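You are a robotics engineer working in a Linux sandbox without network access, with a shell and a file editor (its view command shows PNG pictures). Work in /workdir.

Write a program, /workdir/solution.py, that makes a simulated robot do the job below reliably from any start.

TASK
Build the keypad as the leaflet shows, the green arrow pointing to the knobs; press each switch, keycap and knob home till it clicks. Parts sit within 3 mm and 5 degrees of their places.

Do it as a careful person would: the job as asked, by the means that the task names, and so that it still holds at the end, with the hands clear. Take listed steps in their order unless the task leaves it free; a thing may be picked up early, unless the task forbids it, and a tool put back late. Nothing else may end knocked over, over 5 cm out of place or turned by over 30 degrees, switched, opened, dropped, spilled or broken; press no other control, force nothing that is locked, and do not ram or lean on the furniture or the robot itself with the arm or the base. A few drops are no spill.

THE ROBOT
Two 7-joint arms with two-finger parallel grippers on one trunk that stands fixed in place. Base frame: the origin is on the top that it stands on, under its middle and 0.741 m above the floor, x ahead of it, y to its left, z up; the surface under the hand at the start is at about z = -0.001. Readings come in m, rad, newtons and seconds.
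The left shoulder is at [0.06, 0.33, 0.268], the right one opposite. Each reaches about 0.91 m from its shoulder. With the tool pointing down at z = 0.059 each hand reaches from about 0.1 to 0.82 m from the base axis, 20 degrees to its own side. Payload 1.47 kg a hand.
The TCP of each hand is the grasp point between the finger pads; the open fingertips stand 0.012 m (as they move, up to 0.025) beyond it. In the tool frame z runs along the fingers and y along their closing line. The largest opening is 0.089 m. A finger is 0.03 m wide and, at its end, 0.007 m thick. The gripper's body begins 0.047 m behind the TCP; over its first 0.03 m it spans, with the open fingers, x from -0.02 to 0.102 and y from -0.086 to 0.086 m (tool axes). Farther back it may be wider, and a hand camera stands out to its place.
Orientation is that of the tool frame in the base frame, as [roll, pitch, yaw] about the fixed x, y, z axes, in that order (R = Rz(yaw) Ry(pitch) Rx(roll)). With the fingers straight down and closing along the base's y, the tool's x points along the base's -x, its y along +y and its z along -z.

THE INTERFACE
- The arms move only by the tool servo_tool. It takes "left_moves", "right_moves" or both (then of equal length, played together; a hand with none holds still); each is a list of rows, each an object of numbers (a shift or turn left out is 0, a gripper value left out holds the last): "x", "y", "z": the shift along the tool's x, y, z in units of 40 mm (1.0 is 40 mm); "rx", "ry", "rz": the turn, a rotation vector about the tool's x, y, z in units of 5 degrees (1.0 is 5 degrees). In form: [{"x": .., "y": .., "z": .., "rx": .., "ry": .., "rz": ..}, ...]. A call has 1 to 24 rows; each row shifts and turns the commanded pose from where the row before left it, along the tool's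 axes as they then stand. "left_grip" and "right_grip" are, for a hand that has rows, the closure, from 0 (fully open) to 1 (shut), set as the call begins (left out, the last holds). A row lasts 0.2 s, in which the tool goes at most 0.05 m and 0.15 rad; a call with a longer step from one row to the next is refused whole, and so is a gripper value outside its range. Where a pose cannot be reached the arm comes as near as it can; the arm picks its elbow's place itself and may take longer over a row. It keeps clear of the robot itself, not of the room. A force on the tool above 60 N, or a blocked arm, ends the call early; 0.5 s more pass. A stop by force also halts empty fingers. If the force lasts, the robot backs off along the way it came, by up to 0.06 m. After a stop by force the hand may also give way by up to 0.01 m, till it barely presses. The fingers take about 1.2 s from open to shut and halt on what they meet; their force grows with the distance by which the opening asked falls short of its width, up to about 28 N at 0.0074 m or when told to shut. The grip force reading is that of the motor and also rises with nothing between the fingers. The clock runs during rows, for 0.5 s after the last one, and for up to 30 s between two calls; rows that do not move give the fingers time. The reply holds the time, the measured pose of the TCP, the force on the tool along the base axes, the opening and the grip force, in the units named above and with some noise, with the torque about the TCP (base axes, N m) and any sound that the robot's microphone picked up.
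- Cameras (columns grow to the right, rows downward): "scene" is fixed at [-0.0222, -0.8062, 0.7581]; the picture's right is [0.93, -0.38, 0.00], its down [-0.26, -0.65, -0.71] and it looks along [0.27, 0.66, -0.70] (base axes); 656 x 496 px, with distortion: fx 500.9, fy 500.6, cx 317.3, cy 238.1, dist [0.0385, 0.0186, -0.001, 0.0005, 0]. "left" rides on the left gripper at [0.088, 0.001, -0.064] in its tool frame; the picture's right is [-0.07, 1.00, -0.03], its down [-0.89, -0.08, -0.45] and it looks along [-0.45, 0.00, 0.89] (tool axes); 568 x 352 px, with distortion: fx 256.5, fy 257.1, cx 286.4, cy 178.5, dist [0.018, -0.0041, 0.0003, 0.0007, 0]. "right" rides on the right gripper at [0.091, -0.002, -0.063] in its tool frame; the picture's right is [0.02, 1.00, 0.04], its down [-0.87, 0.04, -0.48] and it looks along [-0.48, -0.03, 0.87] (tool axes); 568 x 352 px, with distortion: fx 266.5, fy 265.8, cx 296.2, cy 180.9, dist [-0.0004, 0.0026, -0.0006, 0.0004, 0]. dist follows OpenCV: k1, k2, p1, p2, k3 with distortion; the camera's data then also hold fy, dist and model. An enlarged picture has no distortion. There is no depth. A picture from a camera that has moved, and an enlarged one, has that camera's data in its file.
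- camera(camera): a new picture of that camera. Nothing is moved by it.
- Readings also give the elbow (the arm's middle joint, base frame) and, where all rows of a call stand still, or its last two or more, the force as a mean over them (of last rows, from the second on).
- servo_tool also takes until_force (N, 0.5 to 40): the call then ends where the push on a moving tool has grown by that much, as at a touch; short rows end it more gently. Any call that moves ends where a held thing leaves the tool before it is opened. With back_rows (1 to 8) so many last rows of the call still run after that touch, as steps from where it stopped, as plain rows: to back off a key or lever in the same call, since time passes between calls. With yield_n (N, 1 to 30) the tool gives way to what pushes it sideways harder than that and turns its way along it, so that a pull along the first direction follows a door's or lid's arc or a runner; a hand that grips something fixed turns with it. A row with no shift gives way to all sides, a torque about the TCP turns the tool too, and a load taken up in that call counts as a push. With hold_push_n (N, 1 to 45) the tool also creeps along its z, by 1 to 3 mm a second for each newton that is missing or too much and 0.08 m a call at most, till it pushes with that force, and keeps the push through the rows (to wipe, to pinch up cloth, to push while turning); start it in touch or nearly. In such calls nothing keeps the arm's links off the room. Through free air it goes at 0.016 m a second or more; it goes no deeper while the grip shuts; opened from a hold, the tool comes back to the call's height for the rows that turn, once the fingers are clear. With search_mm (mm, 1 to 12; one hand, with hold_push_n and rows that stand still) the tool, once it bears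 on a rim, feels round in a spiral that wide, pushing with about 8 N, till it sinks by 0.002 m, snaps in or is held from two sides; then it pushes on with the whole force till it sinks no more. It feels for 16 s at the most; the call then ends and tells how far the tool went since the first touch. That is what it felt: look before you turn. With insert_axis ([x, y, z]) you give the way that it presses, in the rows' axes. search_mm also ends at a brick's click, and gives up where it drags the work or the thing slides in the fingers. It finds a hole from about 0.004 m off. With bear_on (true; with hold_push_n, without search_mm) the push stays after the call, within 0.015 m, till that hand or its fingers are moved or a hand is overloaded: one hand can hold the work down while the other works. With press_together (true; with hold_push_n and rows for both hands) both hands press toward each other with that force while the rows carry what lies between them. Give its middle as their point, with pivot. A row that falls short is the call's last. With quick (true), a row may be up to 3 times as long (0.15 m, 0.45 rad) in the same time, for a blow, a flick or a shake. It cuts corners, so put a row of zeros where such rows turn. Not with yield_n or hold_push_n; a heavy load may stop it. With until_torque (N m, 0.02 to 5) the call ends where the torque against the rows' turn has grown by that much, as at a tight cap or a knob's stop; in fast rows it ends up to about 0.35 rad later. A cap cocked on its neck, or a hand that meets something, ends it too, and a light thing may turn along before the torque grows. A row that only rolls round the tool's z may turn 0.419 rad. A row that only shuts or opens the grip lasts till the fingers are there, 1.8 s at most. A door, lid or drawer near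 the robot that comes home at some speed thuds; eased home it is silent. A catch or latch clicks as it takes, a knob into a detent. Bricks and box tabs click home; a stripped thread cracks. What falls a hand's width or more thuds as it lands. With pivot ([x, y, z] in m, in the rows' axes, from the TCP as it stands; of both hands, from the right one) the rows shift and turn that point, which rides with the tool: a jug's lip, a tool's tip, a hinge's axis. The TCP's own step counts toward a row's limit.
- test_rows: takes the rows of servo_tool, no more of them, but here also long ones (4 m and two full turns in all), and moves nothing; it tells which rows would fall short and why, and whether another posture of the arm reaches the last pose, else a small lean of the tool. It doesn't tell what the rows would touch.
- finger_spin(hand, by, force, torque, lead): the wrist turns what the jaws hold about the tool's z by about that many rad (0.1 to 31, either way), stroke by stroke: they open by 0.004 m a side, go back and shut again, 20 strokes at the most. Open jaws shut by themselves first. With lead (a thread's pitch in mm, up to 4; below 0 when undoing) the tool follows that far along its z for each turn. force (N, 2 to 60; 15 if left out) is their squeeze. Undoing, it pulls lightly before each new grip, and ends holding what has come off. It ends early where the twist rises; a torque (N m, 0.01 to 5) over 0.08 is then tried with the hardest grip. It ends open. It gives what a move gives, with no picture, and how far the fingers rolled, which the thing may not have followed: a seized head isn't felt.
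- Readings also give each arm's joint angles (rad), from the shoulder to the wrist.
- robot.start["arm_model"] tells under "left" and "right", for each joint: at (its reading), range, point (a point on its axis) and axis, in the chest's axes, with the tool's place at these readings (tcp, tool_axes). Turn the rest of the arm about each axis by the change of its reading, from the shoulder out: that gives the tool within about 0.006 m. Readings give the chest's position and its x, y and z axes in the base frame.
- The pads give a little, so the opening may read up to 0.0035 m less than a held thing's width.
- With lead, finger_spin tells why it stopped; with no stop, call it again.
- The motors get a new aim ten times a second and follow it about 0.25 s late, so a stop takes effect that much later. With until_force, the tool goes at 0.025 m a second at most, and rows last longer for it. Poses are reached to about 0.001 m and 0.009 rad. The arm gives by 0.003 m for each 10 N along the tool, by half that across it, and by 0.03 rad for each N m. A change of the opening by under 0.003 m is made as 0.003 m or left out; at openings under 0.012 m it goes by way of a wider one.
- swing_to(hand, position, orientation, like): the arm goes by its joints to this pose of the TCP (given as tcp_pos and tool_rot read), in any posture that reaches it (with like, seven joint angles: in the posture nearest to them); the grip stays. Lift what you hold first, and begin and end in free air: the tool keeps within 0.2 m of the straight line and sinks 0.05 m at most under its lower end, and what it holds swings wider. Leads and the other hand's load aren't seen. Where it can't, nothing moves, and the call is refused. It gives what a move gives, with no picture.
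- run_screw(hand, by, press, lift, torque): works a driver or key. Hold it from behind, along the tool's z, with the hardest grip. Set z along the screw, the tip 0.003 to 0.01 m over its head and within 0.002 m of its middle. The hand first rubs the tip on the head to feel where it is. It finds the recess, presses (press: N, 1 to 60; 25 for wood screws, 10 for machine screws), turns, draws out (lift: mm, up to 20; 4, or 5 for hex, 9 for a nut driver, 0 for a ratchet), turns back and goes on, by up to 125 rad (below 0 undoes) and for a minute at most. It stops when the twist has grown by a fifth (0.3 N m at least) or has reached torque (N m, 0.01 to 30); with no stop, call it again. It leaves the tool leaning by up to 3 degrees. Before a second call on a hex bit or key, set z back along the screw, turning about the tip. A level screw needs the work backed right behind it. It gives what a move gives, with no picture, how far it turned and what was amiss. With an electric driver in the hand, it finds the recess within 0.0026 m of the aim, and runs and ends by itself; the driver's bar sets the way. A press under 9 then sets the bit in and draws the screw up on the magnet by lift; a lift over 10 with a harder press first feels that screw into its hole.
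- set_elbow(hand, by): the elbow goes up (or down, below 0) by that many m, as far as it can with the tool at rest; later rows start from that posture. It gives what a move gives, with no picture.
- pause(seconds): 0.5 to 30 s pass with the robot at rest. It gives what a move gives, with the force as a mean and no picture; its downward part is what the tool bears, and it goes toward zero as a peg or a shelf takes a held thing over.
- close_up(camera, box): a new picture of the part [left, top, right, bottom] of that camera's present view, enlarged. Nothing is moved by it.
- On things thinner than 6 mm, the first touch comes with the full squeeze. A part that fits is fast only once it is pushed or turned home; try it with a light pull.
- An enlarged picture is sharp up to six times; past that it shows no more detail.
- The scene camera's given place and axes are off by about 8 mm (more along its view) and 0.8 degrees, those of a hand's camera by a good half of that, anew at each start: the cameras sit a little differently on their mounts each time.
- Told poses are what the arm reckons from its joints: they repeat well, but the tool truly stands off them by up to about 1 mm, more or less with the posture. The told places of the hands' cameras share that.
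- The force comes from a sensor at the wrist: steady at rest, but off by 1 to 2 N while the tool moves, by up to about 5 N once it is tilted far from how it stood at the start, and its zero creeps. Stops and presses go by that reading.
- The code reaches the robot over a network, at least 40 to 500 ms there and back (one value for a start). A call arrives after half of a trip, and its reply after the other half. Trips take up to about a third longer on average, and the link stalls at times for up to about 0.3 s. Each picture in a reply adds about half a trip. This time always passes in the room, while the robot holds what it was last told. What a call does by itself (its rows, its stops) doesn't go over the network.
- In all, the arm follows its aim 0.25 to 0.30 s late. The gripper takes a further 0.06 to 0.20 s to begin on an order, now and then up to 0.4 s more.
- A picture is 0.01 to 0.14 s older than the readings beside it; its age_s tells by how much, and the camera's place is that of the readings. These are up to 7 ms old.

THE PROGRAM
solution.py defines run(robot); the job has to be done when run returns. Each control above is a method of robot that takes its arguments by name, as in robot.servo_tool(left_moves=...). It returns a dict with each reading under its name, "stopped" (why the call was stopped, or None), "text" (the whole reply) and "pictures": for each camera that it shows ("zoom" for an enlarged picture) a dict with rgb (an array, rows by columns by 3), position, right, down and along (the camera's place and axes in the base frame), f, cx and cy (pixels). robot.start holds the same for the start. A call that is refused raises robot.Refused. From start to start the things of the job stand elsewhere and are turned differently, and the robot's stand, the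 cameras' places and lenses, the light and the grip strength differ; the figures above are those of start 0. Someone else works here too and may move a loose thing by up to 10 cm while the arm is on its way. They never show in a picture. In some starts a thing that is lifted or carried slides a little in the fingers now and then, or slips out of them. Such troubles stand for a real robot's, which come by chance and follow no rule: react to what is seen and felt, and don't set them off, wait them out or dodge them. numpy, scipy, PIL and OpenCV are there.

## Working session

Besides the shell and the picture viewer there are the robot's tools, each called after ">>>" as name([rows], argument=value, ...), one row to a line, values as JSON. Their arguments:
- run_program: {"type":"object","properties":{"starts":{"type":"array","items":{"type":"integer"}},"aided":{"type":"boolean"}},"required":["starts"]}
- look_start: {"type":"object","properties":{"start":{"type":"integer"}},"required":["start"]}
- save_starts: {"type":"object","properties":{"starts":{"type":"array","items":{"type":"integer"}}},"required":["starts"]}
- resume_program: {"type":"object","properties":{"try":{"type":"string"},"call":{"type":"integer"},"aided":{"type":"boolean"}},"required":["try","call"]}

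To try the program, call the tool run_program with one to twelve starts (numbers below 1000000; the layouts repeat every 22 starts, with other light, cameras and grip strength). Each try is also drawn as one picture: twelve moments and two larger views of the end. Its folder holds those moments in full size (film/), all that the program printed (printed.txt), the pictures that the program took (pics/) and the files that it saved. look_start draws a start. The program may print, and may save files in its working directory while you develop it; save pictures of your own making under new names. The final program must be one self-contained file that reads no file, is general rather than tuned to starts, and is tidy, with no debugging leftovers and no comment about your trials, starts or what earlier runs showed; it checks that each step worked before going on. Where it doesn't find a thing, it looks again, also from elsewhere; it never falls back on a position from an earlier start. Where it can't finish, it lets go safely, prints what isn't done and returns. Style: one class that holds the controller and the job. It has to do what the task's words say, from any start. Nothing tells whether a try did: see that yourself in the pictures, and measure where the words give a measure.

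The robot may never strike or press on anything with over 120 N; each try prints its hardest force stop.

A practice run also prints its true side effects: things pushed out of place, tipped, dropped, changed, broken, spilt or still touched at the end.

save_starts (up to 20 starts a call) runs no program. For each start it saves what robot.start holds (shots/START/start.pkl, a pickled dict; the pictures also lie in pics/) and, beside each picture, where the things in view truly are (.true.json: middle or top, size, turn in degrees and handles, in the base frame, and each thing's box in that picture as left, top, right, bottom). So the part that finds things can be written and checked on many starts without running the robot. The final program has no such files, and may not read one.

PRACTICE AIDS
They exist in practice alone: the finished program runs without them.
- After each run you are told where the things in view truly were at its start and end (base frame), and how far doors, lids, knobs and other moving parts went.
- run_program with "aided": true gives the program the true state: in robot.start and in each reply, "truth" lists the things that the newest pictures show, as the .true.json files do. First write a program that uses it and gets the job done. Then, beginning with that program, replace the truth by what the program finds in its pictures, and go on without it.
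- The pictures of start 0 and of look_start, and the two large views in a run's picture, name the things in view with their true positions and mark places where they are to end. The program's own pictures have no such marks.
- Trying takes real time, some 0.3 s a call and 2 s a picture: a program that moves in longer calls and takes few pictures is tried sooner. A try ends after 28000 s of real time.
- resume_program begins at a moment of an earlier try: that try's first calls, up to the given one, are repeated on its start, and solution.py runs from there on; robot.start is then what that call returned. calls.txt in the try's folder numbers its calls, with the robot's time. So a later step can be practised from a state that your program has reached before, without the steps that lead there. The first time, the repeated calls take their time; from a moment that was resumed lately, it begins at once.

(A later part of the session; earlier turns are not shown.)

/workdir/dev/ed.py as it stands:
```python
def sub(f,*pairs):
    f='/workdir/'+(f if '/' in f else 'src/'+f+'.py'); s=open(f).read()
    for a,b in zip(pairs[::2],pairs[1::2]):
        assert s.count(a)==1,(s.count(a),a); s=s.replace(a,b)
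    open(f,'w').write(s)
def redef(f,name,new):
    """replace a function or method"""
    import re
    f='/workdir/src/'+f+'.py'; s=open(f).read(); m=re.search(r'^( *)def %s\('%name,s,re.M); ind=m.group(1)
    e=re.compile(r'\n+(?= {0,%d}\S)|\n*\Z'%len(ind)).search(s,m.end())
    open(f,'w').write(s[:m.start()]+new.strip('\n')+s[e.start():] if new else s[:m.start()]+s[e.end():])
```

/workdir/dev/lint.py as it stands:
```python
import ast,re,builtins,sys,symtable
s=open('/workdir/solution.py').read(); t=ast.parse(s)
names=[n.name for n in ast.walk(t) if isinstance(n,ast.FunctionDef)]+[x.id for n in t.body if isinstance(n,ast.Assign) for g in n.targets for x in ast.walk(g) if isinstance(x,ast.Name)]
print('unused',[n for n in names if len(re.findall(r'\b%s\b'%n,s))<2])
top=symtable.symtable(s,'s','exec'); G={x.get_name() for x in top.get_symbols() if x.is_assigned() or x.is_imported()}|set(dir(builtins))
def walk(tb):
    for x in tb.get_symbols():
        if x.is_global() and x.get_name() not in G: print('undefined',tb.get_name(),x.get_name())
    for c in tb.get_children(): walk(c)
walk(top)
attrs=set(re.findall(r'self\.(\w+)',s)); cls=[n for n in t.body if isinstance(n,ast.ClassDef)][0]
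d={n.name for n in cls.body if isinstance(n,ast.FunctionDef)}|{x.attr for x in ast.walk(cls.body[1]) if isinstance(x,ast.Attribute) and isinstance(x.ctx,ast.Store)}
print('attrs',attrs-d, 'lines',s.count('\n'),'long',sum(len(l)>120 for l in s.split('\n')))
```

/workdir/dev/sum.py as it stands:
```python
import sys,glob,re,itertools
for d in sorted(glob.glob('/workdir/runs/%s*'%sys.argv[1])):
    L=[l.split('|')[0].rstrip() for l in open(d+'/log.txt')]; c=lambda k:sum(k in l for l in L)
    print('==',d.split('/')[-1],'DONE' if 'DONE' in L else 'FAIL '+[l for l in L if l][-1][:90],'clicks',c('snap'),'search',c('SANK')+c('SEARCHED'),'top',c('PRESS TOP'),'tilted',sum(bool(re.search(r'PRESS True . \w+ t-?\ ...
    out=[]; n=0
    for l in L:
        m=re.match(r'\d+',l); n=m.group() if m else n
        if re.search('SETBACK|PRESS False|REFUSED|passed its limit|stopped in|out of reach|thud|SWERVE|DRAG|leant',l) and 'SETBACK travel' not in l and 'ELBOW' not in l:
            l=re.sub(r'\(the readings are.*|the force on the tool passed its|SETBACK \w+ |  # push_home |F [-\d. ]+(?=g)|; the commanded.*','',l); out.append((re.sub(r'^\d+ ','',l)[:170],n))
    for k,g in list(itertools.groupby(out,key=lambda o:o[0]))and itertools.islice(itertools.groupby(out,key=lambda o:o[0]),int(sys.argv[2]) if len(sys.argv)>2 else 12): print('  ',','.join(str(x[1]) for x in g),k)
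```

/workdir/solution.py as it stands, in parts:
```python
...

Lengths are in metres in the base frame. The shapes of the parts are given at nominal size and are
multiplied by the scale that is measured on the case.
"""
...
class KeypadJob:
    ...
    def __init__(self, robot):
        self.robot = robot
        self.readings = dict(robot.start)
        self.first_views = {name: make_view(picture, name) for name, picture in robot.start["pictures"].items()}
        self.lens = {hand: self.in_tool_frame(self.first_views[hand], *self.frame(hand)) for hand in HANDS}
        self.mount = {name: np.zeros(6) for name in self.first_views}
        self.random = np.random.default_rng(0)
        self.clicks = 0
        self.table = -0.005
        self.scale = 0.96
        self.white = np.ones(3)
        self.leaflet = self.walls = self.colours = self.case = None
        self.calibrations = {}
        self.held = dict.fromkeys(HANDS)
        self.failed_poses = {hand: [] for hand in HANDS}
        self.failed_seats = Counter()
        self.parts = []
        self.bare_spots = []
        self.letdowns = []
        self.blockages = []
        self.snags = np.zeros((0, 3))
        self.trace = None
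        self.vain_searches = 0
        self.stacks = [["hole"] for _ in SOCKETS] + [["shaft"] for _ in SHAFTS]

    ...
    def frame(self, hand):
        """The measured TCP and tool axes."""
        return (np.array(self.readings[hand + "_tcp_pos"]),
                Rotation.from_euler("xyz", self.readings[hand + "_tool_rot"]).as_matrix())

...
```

>>> run_program(starts=[330,332,333,334,335,336,338,339,340,341,350,359])

```text
start 330: the program ran to its end; ended at 1133 s after 739 calls; force stops 0; side effects: none; picture: runs/029_start330/film.png
truly, at the start (base frame, m): keypad case middle [0.093, -0.158, 0.017], turned -72.0 degrees; key switch middle [0.289, -0.05, 0.008], turned 49.0 degrees; purple keycap middle [0.362, -0.185, 0.006], turned -117.0 degrees; key switch middle [0.422, 0.284, 0.008], turned -129.0 degrees; green keycap middle [0.416, -0.093, 0.006], turned -91.0 degrees; key switch middle [0.427, 0.137, 0.008], turned -163.0 degrees; blue keycap middle [0.233, -0.375, 0.006], turned -27.0 degrees; key switch middle [0.335, -0.026, 0.008], turned 14.0 degrees; yellow keycap middle [0.297, -0.107, 0.006], turned -147.0 degrees; key switch middle [0.416, -0.049, 0.008], turned 111.0 degrees; red keycap middle [0.295, -0.489, 0.006], turned 137.0 degrees; key switch middle [0.471, 0.214, 0.008], turned 114.0 degrees; white keycap middle [0.308, -0.152, 0.006], turned 24.0 degrees; black keycap middle [0.449, -0.343, 0.006], turned -163.0 degrees; brass knob middle [0.374, -0.347, 0.008], turned -63.0 degrees; brass knob middle [0.242, -0.42, 0.008], turned -173.0 degrees
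truly, at the end (base frame, m): keypad case middle [0.094, -0.156, 0.017], turned -72.0 degrees; purple keycap middle [0.099, -0.106, 0.034], turned 18.0 degrees; key switch middle [0.099, -0.106, 0.025], turned -162.0 degrees; green keycap middle [0.107, -0.129, 0.034], turned -72.0 degrees; key switch middle [0.077, -0.178, 0.025], turned -72.0 degrees; yellow keycap middle [0.054, -0.108, 0.034], turned -162.0 degrees; key switch middle [0.054, -0.108, 0.025], turned 107.0 degrees; red keycap middle [0.062, -0.131, 0.034], turned 18.0 degrees; key switch middle [0.07, -0.155, 0.025], turned 17.0 degrees; white keycap middle [0.07, -0.155, 0.034], turned 108.0 degrees; black keycap middle [0.077, -0.178, 0.034], turned 108.0 degrees; brass knob middle [0.13, -0.2, 0.032], turned -40.0 degrees; brass knob middle [0.089, -0.214, 0.032], turned -120.0 degrees; leaflet middle [0.582, -0.061, 0.138], turned -93.0 degrees
The keypad is built.

start 332: the program ran to its end; ended at 862 s after 513 calls; force stops 0; side effects: none; picture: runs/029_start332/film.png
truly, at the start (base frame, m): keypad case middle [0.181, 0.074, 0.016], turned -10.0 degrees; key switch middle [0.411, 0.144, 0.006], turned 36.0 degrees; black keycap middle [0.336, -0.02, 0.005], turned 102.0 degrees; key switch middle [0.249, 0.521, 0.006], turned -69.0 degrees; green keycap middle [0.281, -0.063, 0.005], turned 136.0 degrees; key switch middle [0.314, 0.168, 0.006], turned 64.0 degrees; white keycap middle [0.342, -0.171, 0.005], turned -82.0 degrees; key switch middle [0.339, 0.066, 0.006], turned 33.0 degrees; yellow keycap middle [0.384, -0.007, 0.005], turned 82.0 degrees; key switch middle [0.304, 0.127, 0.006], turned 51.0 degrees; purple keycap middle [0.38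, -0.122, 0.005], turned -49.0 degrees; key switch middle [0.171, 0.22, 0.006], turned 53.0 degrees; blue keycap middle [0.284, -0.124, 0.005], turned -143.0 degrees; key switch middle [0.372, 0.158, 0.006], turned 5.0 degrees; red keycap middle [0.258, -0.314, 0.005], turned -111.0 degrees; brass knob middle [0.463, -0.277, 0.006], turned -156.0 degrees
truly, at the end (base frame, m): keypad case middle [0.181, 0.075, 0.016], turned -11.0 degrees; key switch middle [0.143, 0.058, 0.024], turned 79.0 degrees; black keycap middle [0.138, 0.105, 0.034], turned 79.0 degrees; key switch middle [0.168, 0.054, 0.024], turned -100.0 degrees; green keycap middle [0.163, 0.1, 0.034], turned -11.0 degrees; key switch middle [0.163, 0.1, 0.024], turned -11.0 degrees; white keycap middle [0.188, 0.095, 0.034], turned -101.0 degrees; key switch middle [0.138, 0.105, 0.024], turned 79.0 degrees; yellow keycap middle [0.118, 0.063, 0.034], turned 79.0 degrees; key switch middle [0.188, 0.095, 0.024], turned 79.0 degrees; purple keycap middle [0.143, 0.058, 0.034], turned -11.0 degrees; key switch middle [0.193, 0.049, 0.024], turned -11.0 degrees; blue keycap middle [0.168, 0.054, 0.034], turned -100.0 degrees; key switch middle [0.118, 0.063, 0.024], turned -11.0 degrees; red keycap middle [0.193, 0.049, 0.034], turned -100.0 degrees; brass knob middle [0.231, 0.042, 0.032], turned -164.0 degrees
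The keypad is built.

start 333: the program ran to its end; ended at 915 s after 531 calls; force stops 0; side effects: none; picture: runs/029_start333/film.png
truly, at the start (base frame, m): keypad case middle [0.196, 0.063, 0.016], turned 81.0 degrees; key switch middle [0.203, 0.178, 0.007], turned -134.0 degrees; black keycap middle [0.306, -0.063, 0.005], turned 150.0 degrees; key switch middle [0.195, 0.313, 0.007], turned -6.0 degrees; green keycap middle [0.428, 0.08, 0.005], turned -122.0 degrees; key switch middle [0.367, 0.124, 0.007], turned 101.0 degrees; purple keycap middle [0.159, -0.146, 0.005], turned -99.0 degrees; key switch middle [0.444, 0.404, 0.007], turned 7.0 degrees; yellow keycap middle [0.386, -0.148, 0.005], turned 3.0 degrees; key switch middle [0.414, 0.145, 0.007], turned 155.0 degrees; blue keycap middle [0.363, 0.032, 0.005], turned -9.0 degrees; key switch middle [0.408, 0.437, 0.007], turned -140.0 degrees; white keycap middle [0.287, 0.129, 0.005], turned -92.0 degrees; key switch middle [0.287, 0.035, 0.007], turned -91.0 degrees; red keycap middle [0.327, 0.23, 0.005], turned -147.0 degrees; brass knob middle [0.325, -0.26, 0.007], turned -50.0 degrees
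truly, at the end (base frame, m): keypad case middle [0.195, 0.062, 0.016], turned 81.0 degrees; black keycap middle [0.166, 0.019, 0.034], turned 171.0 degrees; key switch middle [0.221, 0.074, 0.024], turned 81.0 degrees; green keycap middle [0.17, 0.044, 0.034], turned 81.0 degrees; key switch middle [0.166, 0.019, 0.024], turned 81.0 degrees; purple keycap middle [0.174, 0.069, 0.034], turned -99.0 degrees; key switch middle [0.208, -0.001, 0.024], turned -10.0 degrees; yellow keycap middle [0.208, -0.001, 0.034], turned -9.0 degrees; key switch middle [0.174, 0.069, 0.024], turned 171.0 degrees; blue keycap middle [0.212, 0.024, 0.034], turned -9.0 degrees; key switch middle [0.212, 0.024, 0.024], turned -99.0 degrees; white keycap middle [0.216, 0.049, 0.034], turned -99.0 degrees; red keycap middle [0.221, 0.074, 0.034], turned -99.0 degrees; brass knob middle [0.227, 0.112, 0.032], turned -62.0 degrees; brass knob middle [0.183, 0.119, 0.032], turned 63.0 degrees; leaflet middle [0.598, 0.118, 0.136], turned -95.0 degrees
The keypad is built.

start 334: the program ran to its end; ended at 838 s after 631 calls; force stops 0; side effects: none; picture: runs/029_start334/film.png
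truly, at the start (base frame, m): keypad case middle [0.36, -0.145, 0.012], turned -67.0 degrees; key switch middle [0.368, 0.041, 0.003], turned 162.0 degrees; blue keycap middle [0.398, -0.367, 0.001], turned 62.0 degrees; key switch middle [0.183, 0.268, 0.003], turned 176.0 degrees; green keycap middle [0.202, -0.098, 0.001], turned -167.0 degrees; key switch middle [0.412, 0.002, 0.003], turned -74.0 degrees; purple keycap middle [0.518, -0.372, 0.001], turned 156.0 degrees; key switch middle [0.431, 0.052, 0.003], turned -64.0 degrees; yellow keycap middle [0.3, -0.323, 0.001], turned 97.0 degrees; key switch middle [0.342, -0.022, 0.003], turned -69.0 degrees; red keycap middle [0.386, -0.292, 0.001], turned -100.0 degrees; key switch middle [0.226, 0.115, 0.003], turned -137.0 degrees; white keycap middle [0.313, 0.016, 0.001], turned 15.0 degrees; key switch middle [0.1, 0.168, 0.003], turned 0.0 degrees; black keycap middle [0.492, -0.275, 0.001], turned 107.0 degrees; brass knob middle [0.261, -0.214, 0.003], turned -90.0 degrees
truly, at the end (base frame, m): keypad case middle [0.36, -0.145, 0.012], turned -67.0 degrees; key switch middle [0.316, -0.1, 0.02], turned -157.0 degrees; blue keycap middle [0.362, -0.094, 0.03], turned 23.0 degrees; key switch middle [0.345, -0.169, 0.02], turned 113.0 degrees; green keycap middle [0.371, -0.117, 0.03], turned -67.0 degrees; key switch middle [0.381, -0.14, 0.02], turned -67.0 degrees; purple keycap middle [0.381, -0.14, 0.03], turned 113.0 degrees; key switch middle [0.335, -0.146, 0.02], turned -67.0 degrees; yellow keycap middle [0.316, -0.1, 0.03], turned 113.0 degrees; key switch middle [0.371, -0.117, 0.02], turned -67.0 degrees; red keycap middle [0.326, -0.123, 0.03], turned -67.0 degrees; white keycap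 middle [0.335, -0.146, 0.03], turned 23.0 degrees; key switch middle [0.326, -0.123, 0.02], turned -67.0 degrees; black keycap middle [0.345, -0.169, 0.03], turned 113.0 degrees; brass knob middle [0.36, -0.204, 0.028], turned -82.0 degrees; brass knob middle [0.401, -0.187, 0.028], turned 102.0 degrees
The keypad is built.

start 335: the program ran to its end; ended at 678 s after 492 calls; force stops 0; side effects: none; picture: runs/029_start335/film.png
truly, at the start (base frame, m): keypad case middle [0.232, -0.102, 0.01], turned 3.0 degrees; key switch middle [0.251, 0.227, 0.0], turned -168.0 degrees; purple keycap middle [0.387, -0.062, -0.001], turned -57.0 degrees; key switch middle [0.392, -0.105, 0.0], turned 50.0 degrees; green keycap middle [0.232, -0.231, -0.001], turned 165.0 degrees; key switch middle [0.124, 0.006, 0.0], turned -178.0 degrees; black keycap middle [0.357, -0.467, -0.001], turned -48.0 degrees; key switch middle [0.401, -0.218, 0.0], turned 77.0 degrees; yellow keycap middle [0.294, -0.193, -0.001], turned 121.0 degrees; key switch middle [0.251, 0.28, 0.0], turned -32.0 degrees; white keycap middle [0.34, -0.197, -0.001], turned 44.0 degrees; key switch middle [0.104, 0.072, 0.0], turned 151.0 degrees; red keycap middle [0.388, -0.014, -0.001], turned -52.0 degrees; key switch middle [0.138, 0.251, 0.0], turned 170.0 degrees; blue keycap middle [0.447, -0.369, -0.001], turned 43.0 degrees; brass knob middle [0.337, 0.036, 0.0], turned 157.0 degrees
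truly, at the end (base frame, m): keypad case middle [0.232, -0.102, 0.01], turned 3.0 degrees; key switch middle [0.224, -0.125, 0.017], turned -177.0 degrees; purple keycap middle [0.185, -0.083, 0.027], turned -87.0 degrees; key switch middle [0.185, -0.083, 0.017], turned 3.0 degrees; green keycap middle [0.209, -0.082, 0.027], turned 2.0 degrees; black keycap middle [0.234, -0.081, 0.027], turned 3.0 degrees; key switch middle [0.209, -0.082, 0.017], turned 93.0 degrees; yellow keycap middle [0.175, -0.128, 0.027], turned 93.0 degrees; key switch middle [0.199, -0.126, 0.017], turned -87.0 degrees; white keycap middle [0.199, -0.126, 0.027], turned 3.0 degrees; key switch middle [0.175, -0.128, 0.017], turned 93.0 degrees; red keycap middle [0.224, -0.125, 0.027], turned 3.0 degrees; key switch middle [0.249, -0.124, 0.017], turned -177.0 degrees; blue keycap middle [0.249, -0.124, 0.027], turned 3.0 degrees; brass knob middle [0.284, -0.078, 0.025], turned 158.0 degrees; brass knob middle [0.286, -0.122, 0.025], turned -4.0 degrees
The keypad is built.

start 336: the program ran to its end; ended at 739 s after 537 calls; force stops 0; side effects: none; picture: runs/029_start336/film.png
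truly, at the start (base frame, m): keypad case middle [0.339, 0.11, 0.017], turned -92.0 degrees; key switch middle [0.383, 0.492, 0.007], turned 50.0 degrees; black keycap middle [0.25, -0.041, 0.006], turned 94.0 degrees; key switch middle [0.161, 0.019, 0.007], turned 39.0 degrees; green keycap middle [0.312, -0.088, 0.006], turned 18.0 degrees; key switch middle [0.128, 0.149, 0.007], turned 91.0 degrees; white keycap middle [0.263, -0.215, 0.006], turned 2.0 degrees; key switch middle [0.38, 0.337, 0.007], turned 171.0 degrees; yellow keycap middle [0.207, 0.016, 0.006], turned -162.0 degrees; key switch middle [0.331, 0.281, 0.007], turned 120.0 degrees; purple keycap middle [0.446, -0.168, 0.006], turned 95.0 degrees; key switch middle [0.379, 0.281, 0.007], turned -133.0 degrees; blue keycap middle [0.185, -0.112, 0.006], turned 35.0 degrees; key switch middle [0.367, 0.426, 0.007], turned -47.0 degrees; red keycap middle [0.31, 0.231, 0.006], turned 80.0 degrees; brass knob middle [0.431, -0.24, 0.007], turned -103.0 degrees
truly, at the end (base frame, m): keypad case middle [0.339, 0.112, 0.017], turned -92.0 degrees; key switch middle [0.36, 0.108, 0.025], turned 88.0 degrees; black keycap middle [0.362, 0.159, 0.035], turned 88.0 degrees; green keycap middle [0.361, 0.133, 0.035], turned -92.0 degrees; white keycap middle [0.36, 0.108, 0.035], turned 88.0 degrees; key switch middle [0.314, 0.096, 0.025], turned 178.0 degrees; yellow keycap middle [0.317, 0.173, 0.035], turned -92.0 degrees; key switch middle [0.317, 0.173, 0.025], turned 88.0 degrees; purple keycap middle [0.316, 0.147, 0.035], turned 88.0 degrees; key switch middle [0.315, 0.122, 0.025], turned 178.0 degrees; blue keycap middle [0.315, 0.122, 0.035], turned 88.0 degrees; key switch middle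 [0.361, 0.133, 0.025], turned -2.0 degrees; red keycap middle [0.314, 0.096, 0.035], turned 89.0 degrees; brass knob middle [0.358, 0.056, 0.033], turned -114.0 degrees; brass knob middle [0.313, 0.057, 0.033], turned 59.0 degrees; leaflet middle [0.539, 0.151, 0.14], turned -83.0 degrees
The keypad is built.

start 338: the program ran to its end; ended at 990 s after 689 calls; force stops 0; side effects: none; picture: runs/029_start338/film.png
truly, at the start (base frame, m): keypad case middle [0.321, -0.002, 0.014], turned 72.0 degrees; key switch middle [0.455, 0.31, 0.005], turned -76.0 degrees; purple keycap middle [0.198, -0.088, 0.004], turned 7.0 degrees; key switch middle [0.216, 0.132, 0.005], turned -35.0 degrees; green keycap middle [0.269, 0.221, 0.004], turned 65.0 degrees; key switch middle [0.182, 0.264, 0.005], turned -76.0 degrees; red keycap middle [0.364, -0.299, 0.004], turned -133.0 degrees; key switch middle [0.381, -0.137, 0.005], turned -54.0 degrees; yellow keycap middle [0.43, 0.028, 0.004], turned -61.0 degrees; key switch middle [0.391, 0.455, 0.005], turned 4.0 degrees; black keycap middle [0.306, -0.199, 0.004], turned -45.0 degrees; key switch middle [0.315, 0.144, 0.005], turned -109.0 degrees; blue keycap middle [0.465, -0.231, 0.004], turned -58.0 degrees; key switch middle [0.258, 0.161, 0.005], turned -125.0 degrees; white keycap middle [0.382, 0.129, 0.004], turned 17.0 degrees; brass knob middle [0.224, -0.191, 0.005], turned 56.0 degrees
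truly, at the end (base frame, m): keypad case middle [0.32, -0.003, 0.014], turned 73.0 degrees; key switch middle [0.301, 0.006, 0.022], turned -107.0 degrees; green keycap middle [0.294, -0.017, 0.031], turned 73.0 degrees; key switch middle [0.346, 0.005, 0.022], turned 73.0 degrees; key switch middle [0.287, -0.04, 0.022], turned -17.0 degrees; yellow keycap middle [0.324, -0.064, 0.031], turned -17.0 degrees; key switch middle [0.324, -0.064, 0.022], turned -17.0 degrees; black keycap middle [0.331, -0.041, 0.031], turned -18.0 degrees; key switch middle [0.294, -0.017, 0.022], turned -107.0 degrees; blue keycap middle [0.339, -0.018, 0.031], turned -17.0 degrees; key switch middle [0.339, -0.018, 0.022], turned 163.0 degrees; white keycap middle [0.346, 0.005, 0.031], turned -16.0 degrees; brass knob middle [0.357, 0.04, 0.029], turned 50.0 degrees; brass knob middle [0.316, 0.053, 0.029], turned -176.0 degrees; leaflet middle [0.587, 0.13, 0.138], turned -99.0 degrees
The keypad is built.

start 339: the program ran to its end; ended at 790 s after 514 calls; force stops 0; side effects: none; picture: runs/029_start339/film.png
truly, at the start (base frame, m): keypad case middle [0.27, -0.06, 0.014], turned -1.0 degrees; key switch middle [0.309, 0.065, 0.004], turned 36.0 degrees; purple keycap middle [0.25, -0.19, 0.003], turned 10.0 degrees; key switch middle [0.21, 0.398, 0.004], turned -77.0 degrees; green keycap middle [0.392, 0.122, 0.003], turned -24.0 degrees; key switch middle [0.466, 0.214, 0.004], turned 16.0 degrees; black keycap middle [0.284, -0.385, 0.003], turned 94.0 degrees; key switch middle [0.489, 0.169, 0.004], turned -85.0 degrees; yellow keycap middle [0.274, -0.222, 0.003], turned 58.0 degrees; key switch middle [0.243, 0.072, 0.004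], turned 56.0 degrees; key switch middle [0.373, 0.2, 0.004], turned 84.0 degrees; red keycap middle [0.178, -0.235, 0.003], turned -106.0 degrees; key switch middle [0.42, 0.153, 0.004], turned -14.0 degrees; blue keycap middle [0.324, -0.152, 0.003], turned 95.0 degrees; brass knob middle [0.181, -0.299, 0.004], turned -64.0 degrees; brass knob middle [0.223, -0.133, 0.004], turned 157.0 degrees
truly, at the end (base frame, m): keypad case middle [0.269, -0.059, 0.014], turned -1.0 degrees; key switch middle [0.248, -0.037, 0.022], turned -1.0 degrees; purple keycap middle [0.223, -0.037, 0.032], turned -1.0 degrees; key switch middle [0.259, -0.082, 0.022], turned 0.0 degrees; green keycap middle [0.248, -0.037, 0.032], turned -1.0 degrees; key switch middle [0.209, -0.081, 0.022], turned 89.0 degrees; black keycap middle [0.273, -0.038, 0.032], turned 179.0 degrees; key switch middle [0.285, -0.082, 0.022], turned 179.0 degrees; yellow keycap middle [0.209, -0.081, 0.032], turned 89.0 degrees; key switch middle [0.273, -0.038, 0.022], turned 89.0 degrees; white keycap middle [0.234, -0.081, 0.032], turned -2.0 degrees; key switch middle [0.223, -0.037, 0.022], turned 89.0 degrees; red keycap middle [0.259, -0.082, 0.032], turned 179.0 degrees; key switch middle [0.234, -0.081, 0.022], turned -1.0 degrees; blue keycap middle [0.285, -0.082, 0.032], turned 89.0 degrees; brass knob middle [0.323, -0.083, 0.029], turned 170.0 degrees
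The keypad is built.

start 340: the program ran to its end; ended at 696 s after 528 calls; force stops 0; side effects: none; picture: runs/029_start340/film.png
truly, at the start (base frame, m): keypad case middle [0.301, -0.034, 0.015], turned -12.0 degrees; key switch middle [0.127, 0.15, 0.006], turned 45.0 degrees; purple keycap middle [0.284, -0.27, 0.004], turned 67.0 degrees; key switch middle [0.111, 0.206, 0.006], turned 101.0 degrees; green keycap middle [0.222, 0.102, 0.004], turned 96.0 degrees; key switch middle [0.223, 0.062, 0.006], turned 88.0 degrees; black keycap middle [0.094, -0.209, 0.004], turned 42.0 degrees; key switch middle [0.33, -0.149, 0.006], turned 157.0 degrees; yellow keycap middle [0.298, 0.093, 0.004], turned 75.0 degrees; key switch middle [0.44, 0.316, 0.006], turned -93.0 degrees; white keycap middle [0.288, -0.17, 0.004], turned -21.0 degrees; key switch middle [0.186, 0.382, 0.006], turned -112.0 degrees; red keycap middle [0.232, -0.227, 0.004], turned 104.0 degrees; key switch middle [0.263, 0.083, 0.006], turned -86.0 degrees; blue keycap middle [0.379, -0.181, 0.004], turned -21.0 degrees; brass knob middle [0.429, -0.267, 0.006], turned 53.0 degrees
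truly, at the end (base frame, m): keypad case middle [0.307, -0.04, 0.015], turned -11.0 degrees; key switch middle [0.269, -0.055, 0.023], turned 79.0 degrees; purple keycap middle [0.266, -0.01, 0.033], turned 79.0 degrees; key switch middle [0.294, -0.06, 0.023], turned 169.0 degrees; green keycap middle [0.29, -0.015, 0.033], turned -11.0 degrees; key switch middle [0.314, -0.02, 0.023], turned 79.0 degrees; black keycap middle [0.314, -0.02, 0.033], turned 168.0 degrees; key switch middle [0.266, -0.01, 0.023], turned 169.0 degrees; yellow keycap middle [0.245, -0.051, 0.033], turned 79.0 degrees; key switch middle [0.245, -0.051, 0.023], turned -101.0 degrees; white keycap middle [0.269, -0.055, 0.033], turned -11.0 degrees; key switch middle [0.318, -0.065, 0.023], turned -101.0 degrees; red keycap middle [0.294, -0.06, 0.033], turned 169.0 degrees; key switch middle [0.29, -0.015, 0.023], turned -101.0 degrees; blue keycap middle [0.318, -0.065, 0.033], turned -101.0 degrees; brass knob middle [0.363, -0.029, 0.03], turned 78.0 degrees
The keypad is built.

start 341: the program ran to its end; ended at 772 s after 515 calls; force stops 0; side effects: none; picture: runs/029_start341/film.png
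truly, at the start (base frame, m): keypad case middle [0.215, -0.036, 0.009], turned -169.0 degrees; key switch middle [0.173, 0.116, -0.001], turned 35.0 degrees; blue keycap middle [0.434, -0.379, -0.002], turned -118.0 degrees; key switch middle [0.127, 0.145, -0.001], turned -127.0 degrees; green keycap middle [0.409, 0.083, -0.002], turned 106.0 degrees; key switch middle [0.226, 0.311, -0.001], turned 24.0 degrees; purple keycap middle [0.311, -0.256, -0.002], turned -165.0 degrees; key switch middle [0.333, -0.071, -0.001], turned -129.0 degrees; yellow keycap middle [0.425, -0.153, -0.002], turned -68.0 degrees; key switch middle [0.416, -0.044, -0.001], turned -168.0 degrees; red keycap middle [0.326, 0.026, -0.002], turned -179.0 degrees; key switch middle [0.174, 0.033, -0.001], turned -64.0 degrees; white keycap middle [0.398, 0.017, -0.002], turned 53.0 degrees; key switch middle [0.279, 0.364, -0.001], turned -7.0 degrees; black keycap middle [0.513, -0.188, -0.002], turned -152.0 degrees; brass knob middle [0.23, -0.295, -0.001], turned 117.0 degrees
truly, at the end (base frame, m): keypad case middle [0.222, -0.032, 0.009], turned -169.0 degrees; blue keycap middle [0.271, -0.044, 0.027], turned -169.0 degrees; key switch middle [0.226, -0.008, 0.017], turned -169.0 degrees; green keycap middle [0.247, -0.049, 0.027], turned -169.0 degrees; key switch middle [0.251, -0.003, 0.017], turned 11.0 degrees; purple keycap middle [0.223, -0.054, 0.027], turned 11.0 degrees; key switch middle [0.271, -0.044, 0.017], turned -169.0 degrees; yellow keycap middle [0.275, 0.001, 0.027], turned -78.0 degrees; key switch middle [0.247, -0.049, 0.017], turned 101.0 degrees; red keycap middle [0.251, -0.003, 0.027], turned -168.0 degrees; key switch middle [0.223, -0.054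, 0.017], turned 11.0 degrees; white keycap middle [0.226, -0.008, 0.027], turned 12.0 degrees; key switch middle [0.202, -0.013, 0.017], turned 100.0 degrees; black keycap middle [0.202, -0.013, 0.027], turned -169.0 degrees; brass knob middle [0.165, -0.02, 0.024], turned 57.0 degrees; brass knob middle [0.174, -0.063, 0.024], turned 93.0 degrees
The keypad is built.

start 350: the program ran to its end; ended at 728 s after 567 calls; force stops 0; side effects: none; picture: runs/029_start350/film.png
truly, at the start (base frame, m): keypad case middle [0.509, 0.046, 0.01], turned -162.0 degrees; key switch middle [0.638, -0.075, 0.001], turned -10.0 degrees; black keycap middle [0.218, -0.116, -0.001], turned -53.0 degrees; key switch middle [0.711, 0.23, 0.001], turned -34.0 degrees; green keycap middle [0.377, 0.062, -0.001], turned -143.0 degrees; key switch middle [0.609, -0.029, 0.001], turned -133.0 degrees; purple keycap middle [0.172, 0.211, -0.001], turned 38.0 degrees; key switch middle [0.47, 0.145, 0.001], turned 52.0 degrees; yellow keycap middle [0.112, 0.038, -0.001], turned -26.0 degrees; key switch middle [0.574, -0.046, 0.001], turned -32.0 degrees; blue keycap middle [0.644, 0.002, -0.001], turned 86.0 degrees; key switch middle [0.702, -0.054, 0.001], turned 176.0 degrees; white keycap middle [0.523, 0.171, -0.001], turned -102.0 degrees; key switch middle [0.73, 0.314, 0.001], turned 31.0 degrees; red keycap middle [0.253, -0.209, -0.001], turned -94.0 degrees; brass knob middle [0.181, 0.056, 0.001], turned -14.0 degrees
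truly, at the end (base frame, m): keypad case middle [0.509, 0.046, 0.01], turned -162.0 degrees; key switch middle [0.488, 0.063, 0.018], turned -72.0 degrees; black keycap middle [0.56, 0.04, 0.027], turned -73.0 degrees; key switch middle [0.558, 0.085, 0.018], turned -72.0 degrees; green keycap middle [0.536, 0.032, 0.027], turned -162.0 degrees; key switch middle [0.56, 0.04, 0.018], turned -163.0 degrees; purple keycap middle [0.513, 0.025, 0.027], turned 107.0 degrees; key switch middle [0.513, 0.025, 0.018], turned 18.0 degrees; yellow keycap middle [0.558, 0.085, 0.027], turned -72.0 degrees; key switch middle [0.536, 0.032, 0.018], turned 18.0 degrees; blue keycap middle [0.535, 0.077, 0.027], turned 108.0 degrees; key switch middle [0.511, 0.07, 0.018], turned 108.0 degrees; white keycap middle [0.511, 0.07, 0.027], turned -72.0 degrees; key switch middle [0.535, 0.077, 0.018], turned 18.0 degrees; red keycap middle [0.488, 0.063, 0.027], turned -73.0 degrees; brass knob middle [0.452, 0.051, 0.025], turned 58.0 degrees
The keypad is built.

start 359: the program ran to its end; ended at 1097 s after 627 calls; force stops 0; side effects: none; picture: runs/029_start359/film.png
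truly, at the start (base frame, m): keypad case middle [0.136, 0.03, 0.013], turned -65.0 degrees; key switch middle [0.041, 0.16, 0.003], turned -33.0 degrees; black keycap middle [0.332, -0.323, 0.002], turned 3.0 degrees; key switch middle [0.096, 0.205, 0.003], turned 32.0 degrees; green keycap middle [0.328, -0.379, 0.002], turned 122.0 degrees; key switch middle [0.214, 0.094, 0.003], turned -80.0 degrees; purple keycap middle [0.339, -0.247, 0.002], turned 119.0 degrees; key switch middle [0.138, 0.369, 0.003], turned 121.0 degrees; yellow keycap middle [0.271, 0.045, 0.002], turned 69.0 degrees; key switch middle [0.328, 0.109, 0.003], turned -87.0 degrees; blue keycap middle [0.254, -0.042, 0.002], turned -165.0 degrees; key switch middle [0.363, 0.287, 0.003], turned 71.0 degrees; white keycap middle [0.278, -0.075, 0.002], turned 65.0 degrees; key switch middle [0.226, 0.381, 0.003], turned -45.0 degrees; red keycap middle [0.244, -0.101, 0.002], turned -76.0 degrees; brass knob middle [0.277, -0.158, 0.003], turned -17.0 degrees
truly, at the end (base frame, m): keypad case middle [0.133, 0.029, 0.013], turned -66.0 degrees; black keycap middle [0.133, 0.081, 0.031], turned 24.0 degrees; green keycap middle [0.144, 0.058, 0.031], turned -66.0 degrees; purple keycap middle [0.154, 0.034, 0.031], turned -156.0 degrees; key switch middle [0.118, 0.004, 0.021], turned 24.0 degrees; yellow keycap middle [0.087, 0.075, 0.031], turned 114.0 degrees; key switch middle [0.154, 0.034, 0.021], turned -156.0 degrees; blue keycap middle [0.097, 0.051, 0.031], turned -156.0 degrees; key switch middle [0.087, 0.075, 0.021], turned 24.0 degrees; white keycap middle [0.107, 0.028, 0.031], turned 24.0 degrees; key switch middle [0.107, 0.028, 0.021], turned -157.0 degrees; red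 keycap middle [0.118, 0.004, 0.031], turned -66.0 degrees; brass knob middle [0.175, -0.013, 0.029], turned -14.0 degrees; brass knob middle [0.133, -0.031, 0.029], turned -78.0 degrees; leaflet middle [0.521, -0.035, 0.132], turned -77.0 degrees
The keypad is built.
```

```bash
cd /workdir; python dev/sum.py 029 14
```

```text
== 029_start330 DONE clicks 16 search 4 top 6 tilted 7 unreach 9 thud 0
   286,332 the switch did not go in
   531 the red did not go in
   619 the black did not go in
   725   # move SWERVE right 84 2.0 0.01 -3.05 2.38 0.0 0.77 -2.1 0.79 0.02 -1.83 2.37 0.03 0.78 -2.12
== 029_start332 DONE clicks 16 search 0 top 2 tilted 0 unreach 2 thud 0
== 029_start333 DONE clicks 16 search 4 top 4 tilted 0 unreach 1 thud 0
== 029_start334 DONE clicks 16 search 0 top 8 tilted 0 unreach 0 thud 0
== 029_start335 DONE clicks 16 search 2 top 0 tilted 1 unreach 0 thud 0
== 029_start336 DONE clicks 16 search 3 top 2 tilted 0 unreach 0 thud 0
   422 the red could not be taken where it was seen
== 029_start338 DONE clicks 16 search 4 top 9 tilted 0 unreach 2 thud 0
   318 insert/travel r t474 [296.1 24.1 68.4 72.1 0.2] g0.0 stopped in row 6 (right hand): the held thing left the tool
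   318 a part slipped out of the right hand
   349   # move SWERVE left 265 0.82 0.56 -2.11 2.65 0.62 0.9 -2.57 -0.36 -0.52 -0.97 2.66 -0.56 0.87 -1.67
== 029_start339 DONE clicks 16 search 1 top 1 tilted 4 unreach 2 thud 0
== 029_start340 DONE clicks 16 search 1 top 2 tilted 2 unreach 3 thud 0
== 029_start341 DONE clicks 16 search 3 top 2 tilted 1 unreach 0 thud 0
   136 insert/travel l t216 [264.4 -82.4 62.6 1.4 -0.2] g0.0 stopped in row 11 (left hand): the held thing left the tool
   136 a part slipped out of the left hand
== 029_start350 DONE clicks 16 search 3 top 2 tilted 0 unreach 0 thud 1
   387 the blue could not be taken where it was seen
   510 insert/travel r t674 [444.5 49.5 74.7 13.8 -1.4] g0.0 heard: thud stopped in row 10 (right hand): the held thing left the tool
   510 a part slipped out of the right hand
== 029_start359 DONE clicks 16 search 9 top 8 tilted 2 unreach 0 thud 0
   280 the switch did not go in
```

```bash
cd /workdir; cat > /tmp/e.py <<'EOF'
exec(open('/workdir/dev/ed.py').read())
sub('a_head',
'''
Lengths are in metres in the base frame.''',
'''
The program reads the leaflet, calibrates each hand's camera on the empty case and looks for the parts. It then
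takes one part after another, lines it up over its seat by sight and presses it till the click is heard.

Lengths are in metres in the base frame.''')
sub('f_ctrl',
'''        self.table = -0.005
        self.scale = 0.96
''','''        self.table, self.scale = -0.005, 0.96  # guesses, till both have been measured on the case
''')
EOF
python /tmp/e.py; cat src/*.py > solution.py; python dev/lint.py; head -12 solution.py; grep -n "open(\|print(\|truth\|pickle\|imwrite\|import " solution.py; grep -n "#" solution.py | cut -c1-170; cp solution.py old/final1.py
```

```text
unused ['__init__']
attrs set() lines 1974 long 0
"""Builds the keypad: seven switches, then two rows of keycaps as the leaflet shows, then two knobs.

The program reads the leaflet, calibrates each hand's camera on the empty case and looks for the parts. It then
takes one part after another, lines it up over its seat by sight and presses it till the click is heard.

Lengths are in metres in the base frame. The shapes of the parts are given at nominal size and are
multiplied by the scale that is measured on the case.
"""
import contextlib
import itertools
from collections import Counter
from types import SimpleNamespace as Item
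9:import contextlib
10:import itertools
11:from collections import Counter
12:from types import SimpleNamespace as Item
14:import cv2
15:import numpy as np
16:from scipy.optimize import least_squares, linear_sum_assignment
17:from scipy.spatial import ConvexHull
18:from scipy.spatial.distance import cdist
19:from scipy.spatial.transform import Rotation
1965:            print(f"Stopped: {trouble}. Not fitted: {', '.join(undone) or 'nothing'}.")
1967:            print("The keypad is built.")
26:# The case, in its own frame: origin in the middle of the plate, x toward the knobs.
27:# The sockets are listed in the order in which the leaflet caps them.
38:# ---------------------------------------------------------------- geometry and cameras
142:# ---------------------------------------------------------------- the leaflet
144:# Printed colours of the keys and knobs, relative to the grey of the printed case.
149:# The leaflet's frame: origin in the middle of its foot, x to the reader's right, y away from the reader.
206:# ---------------------------------------------------------------- shapes
207:# A shape is a set of convex solids and of closed lines that show on them, with its origin in the middle
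208:# of its foot. A body is a shape with a place, axes and a scale.
264:# A spot on each part's top (distance from the middle along the diagonals and height, in mm) and its tint.
268:# Spots all over a switch, which is dark below its flange and light above.
334:# ---------------------------------------------------------------- finding shapes in pictures
455:# ---------------------------------------------------------------- finding the parts and the case
457:# How high over the plate the foot of a part is once it has clicked home.
459:# By how many degrees a part that has fallen over may lie tipped.
680:# ---------------------------------------------------------------- the arms
681:# A hand's pose is (x, y, z, yaw, tilt): the place of its fingertips, the direction in which its camera
682:# stands out, and how far the fingertips are swung to that side from pointing straight down.
693:ARM_GIVE = np.array([0.15, 0.15, 0.35]) * MM  # for each newton
696:# Balls that cover the right shoulder, upper arm, forearm, wrist and tool: x, y, z in the link's frame, and the radius.
697:# The left arm is the mirror image of the right.
707:# The index of the first ball of the elbow, the forearm, the wrist and the fingers.
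709:# Rods that cover the trunk and the arms' pedestals: both ends and the radius.
939:# ---------------------------------------------------------------- the controller and the job
942:# How high over a part's foot the fingertips take it, and how wide it is there.
945:# Ways to take a standing part: the hand's tilt in degrees, how many mm the fingertips are ahead of it, and a cost.
949:# A part that is taken with more tilt than this is set down elsewhere and taken anew.
951:# A part that is nearer than this to its home has found the way in.
953:# The hand tips a fallen part by this much before it sets it down; the part drops the rest of the way onto its foot.
971:        self.table, self.scale = -0.005, 0.96  # guesses, till both have been measured on the case
987:    # ------------------------------------------------------------ moving
1019:                # The loss is felt late, so the part lies some way back.
1147:        # An arm that begins too near something may stay so only while it sets out.
1217:    # ------------------------------------------------------------ looking
1321:    # ------------------------------------------------------------ the case
1428:    # ------------------------------------------------------------ the loose parts
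1519:    # ------------------------------------------------------------ choosing how to hold a part
1534:                # A fingertip whose lower corner lies beside the part can reach farther down.
1594:    # ------------------------------------------------------------ picking and putting down
1702:            # The picture tells a small change of range or pitch less surely than the grasp did.
1741:    # ------------------------------------------------------------ fitting
1767:        # An arm that pushes down spreads away from its shoulder, which would drag the case along.
1853:        # A part that is down and bears the hardest push has clicked before.
1903:    # ------------------------------------------------------------ the job
```

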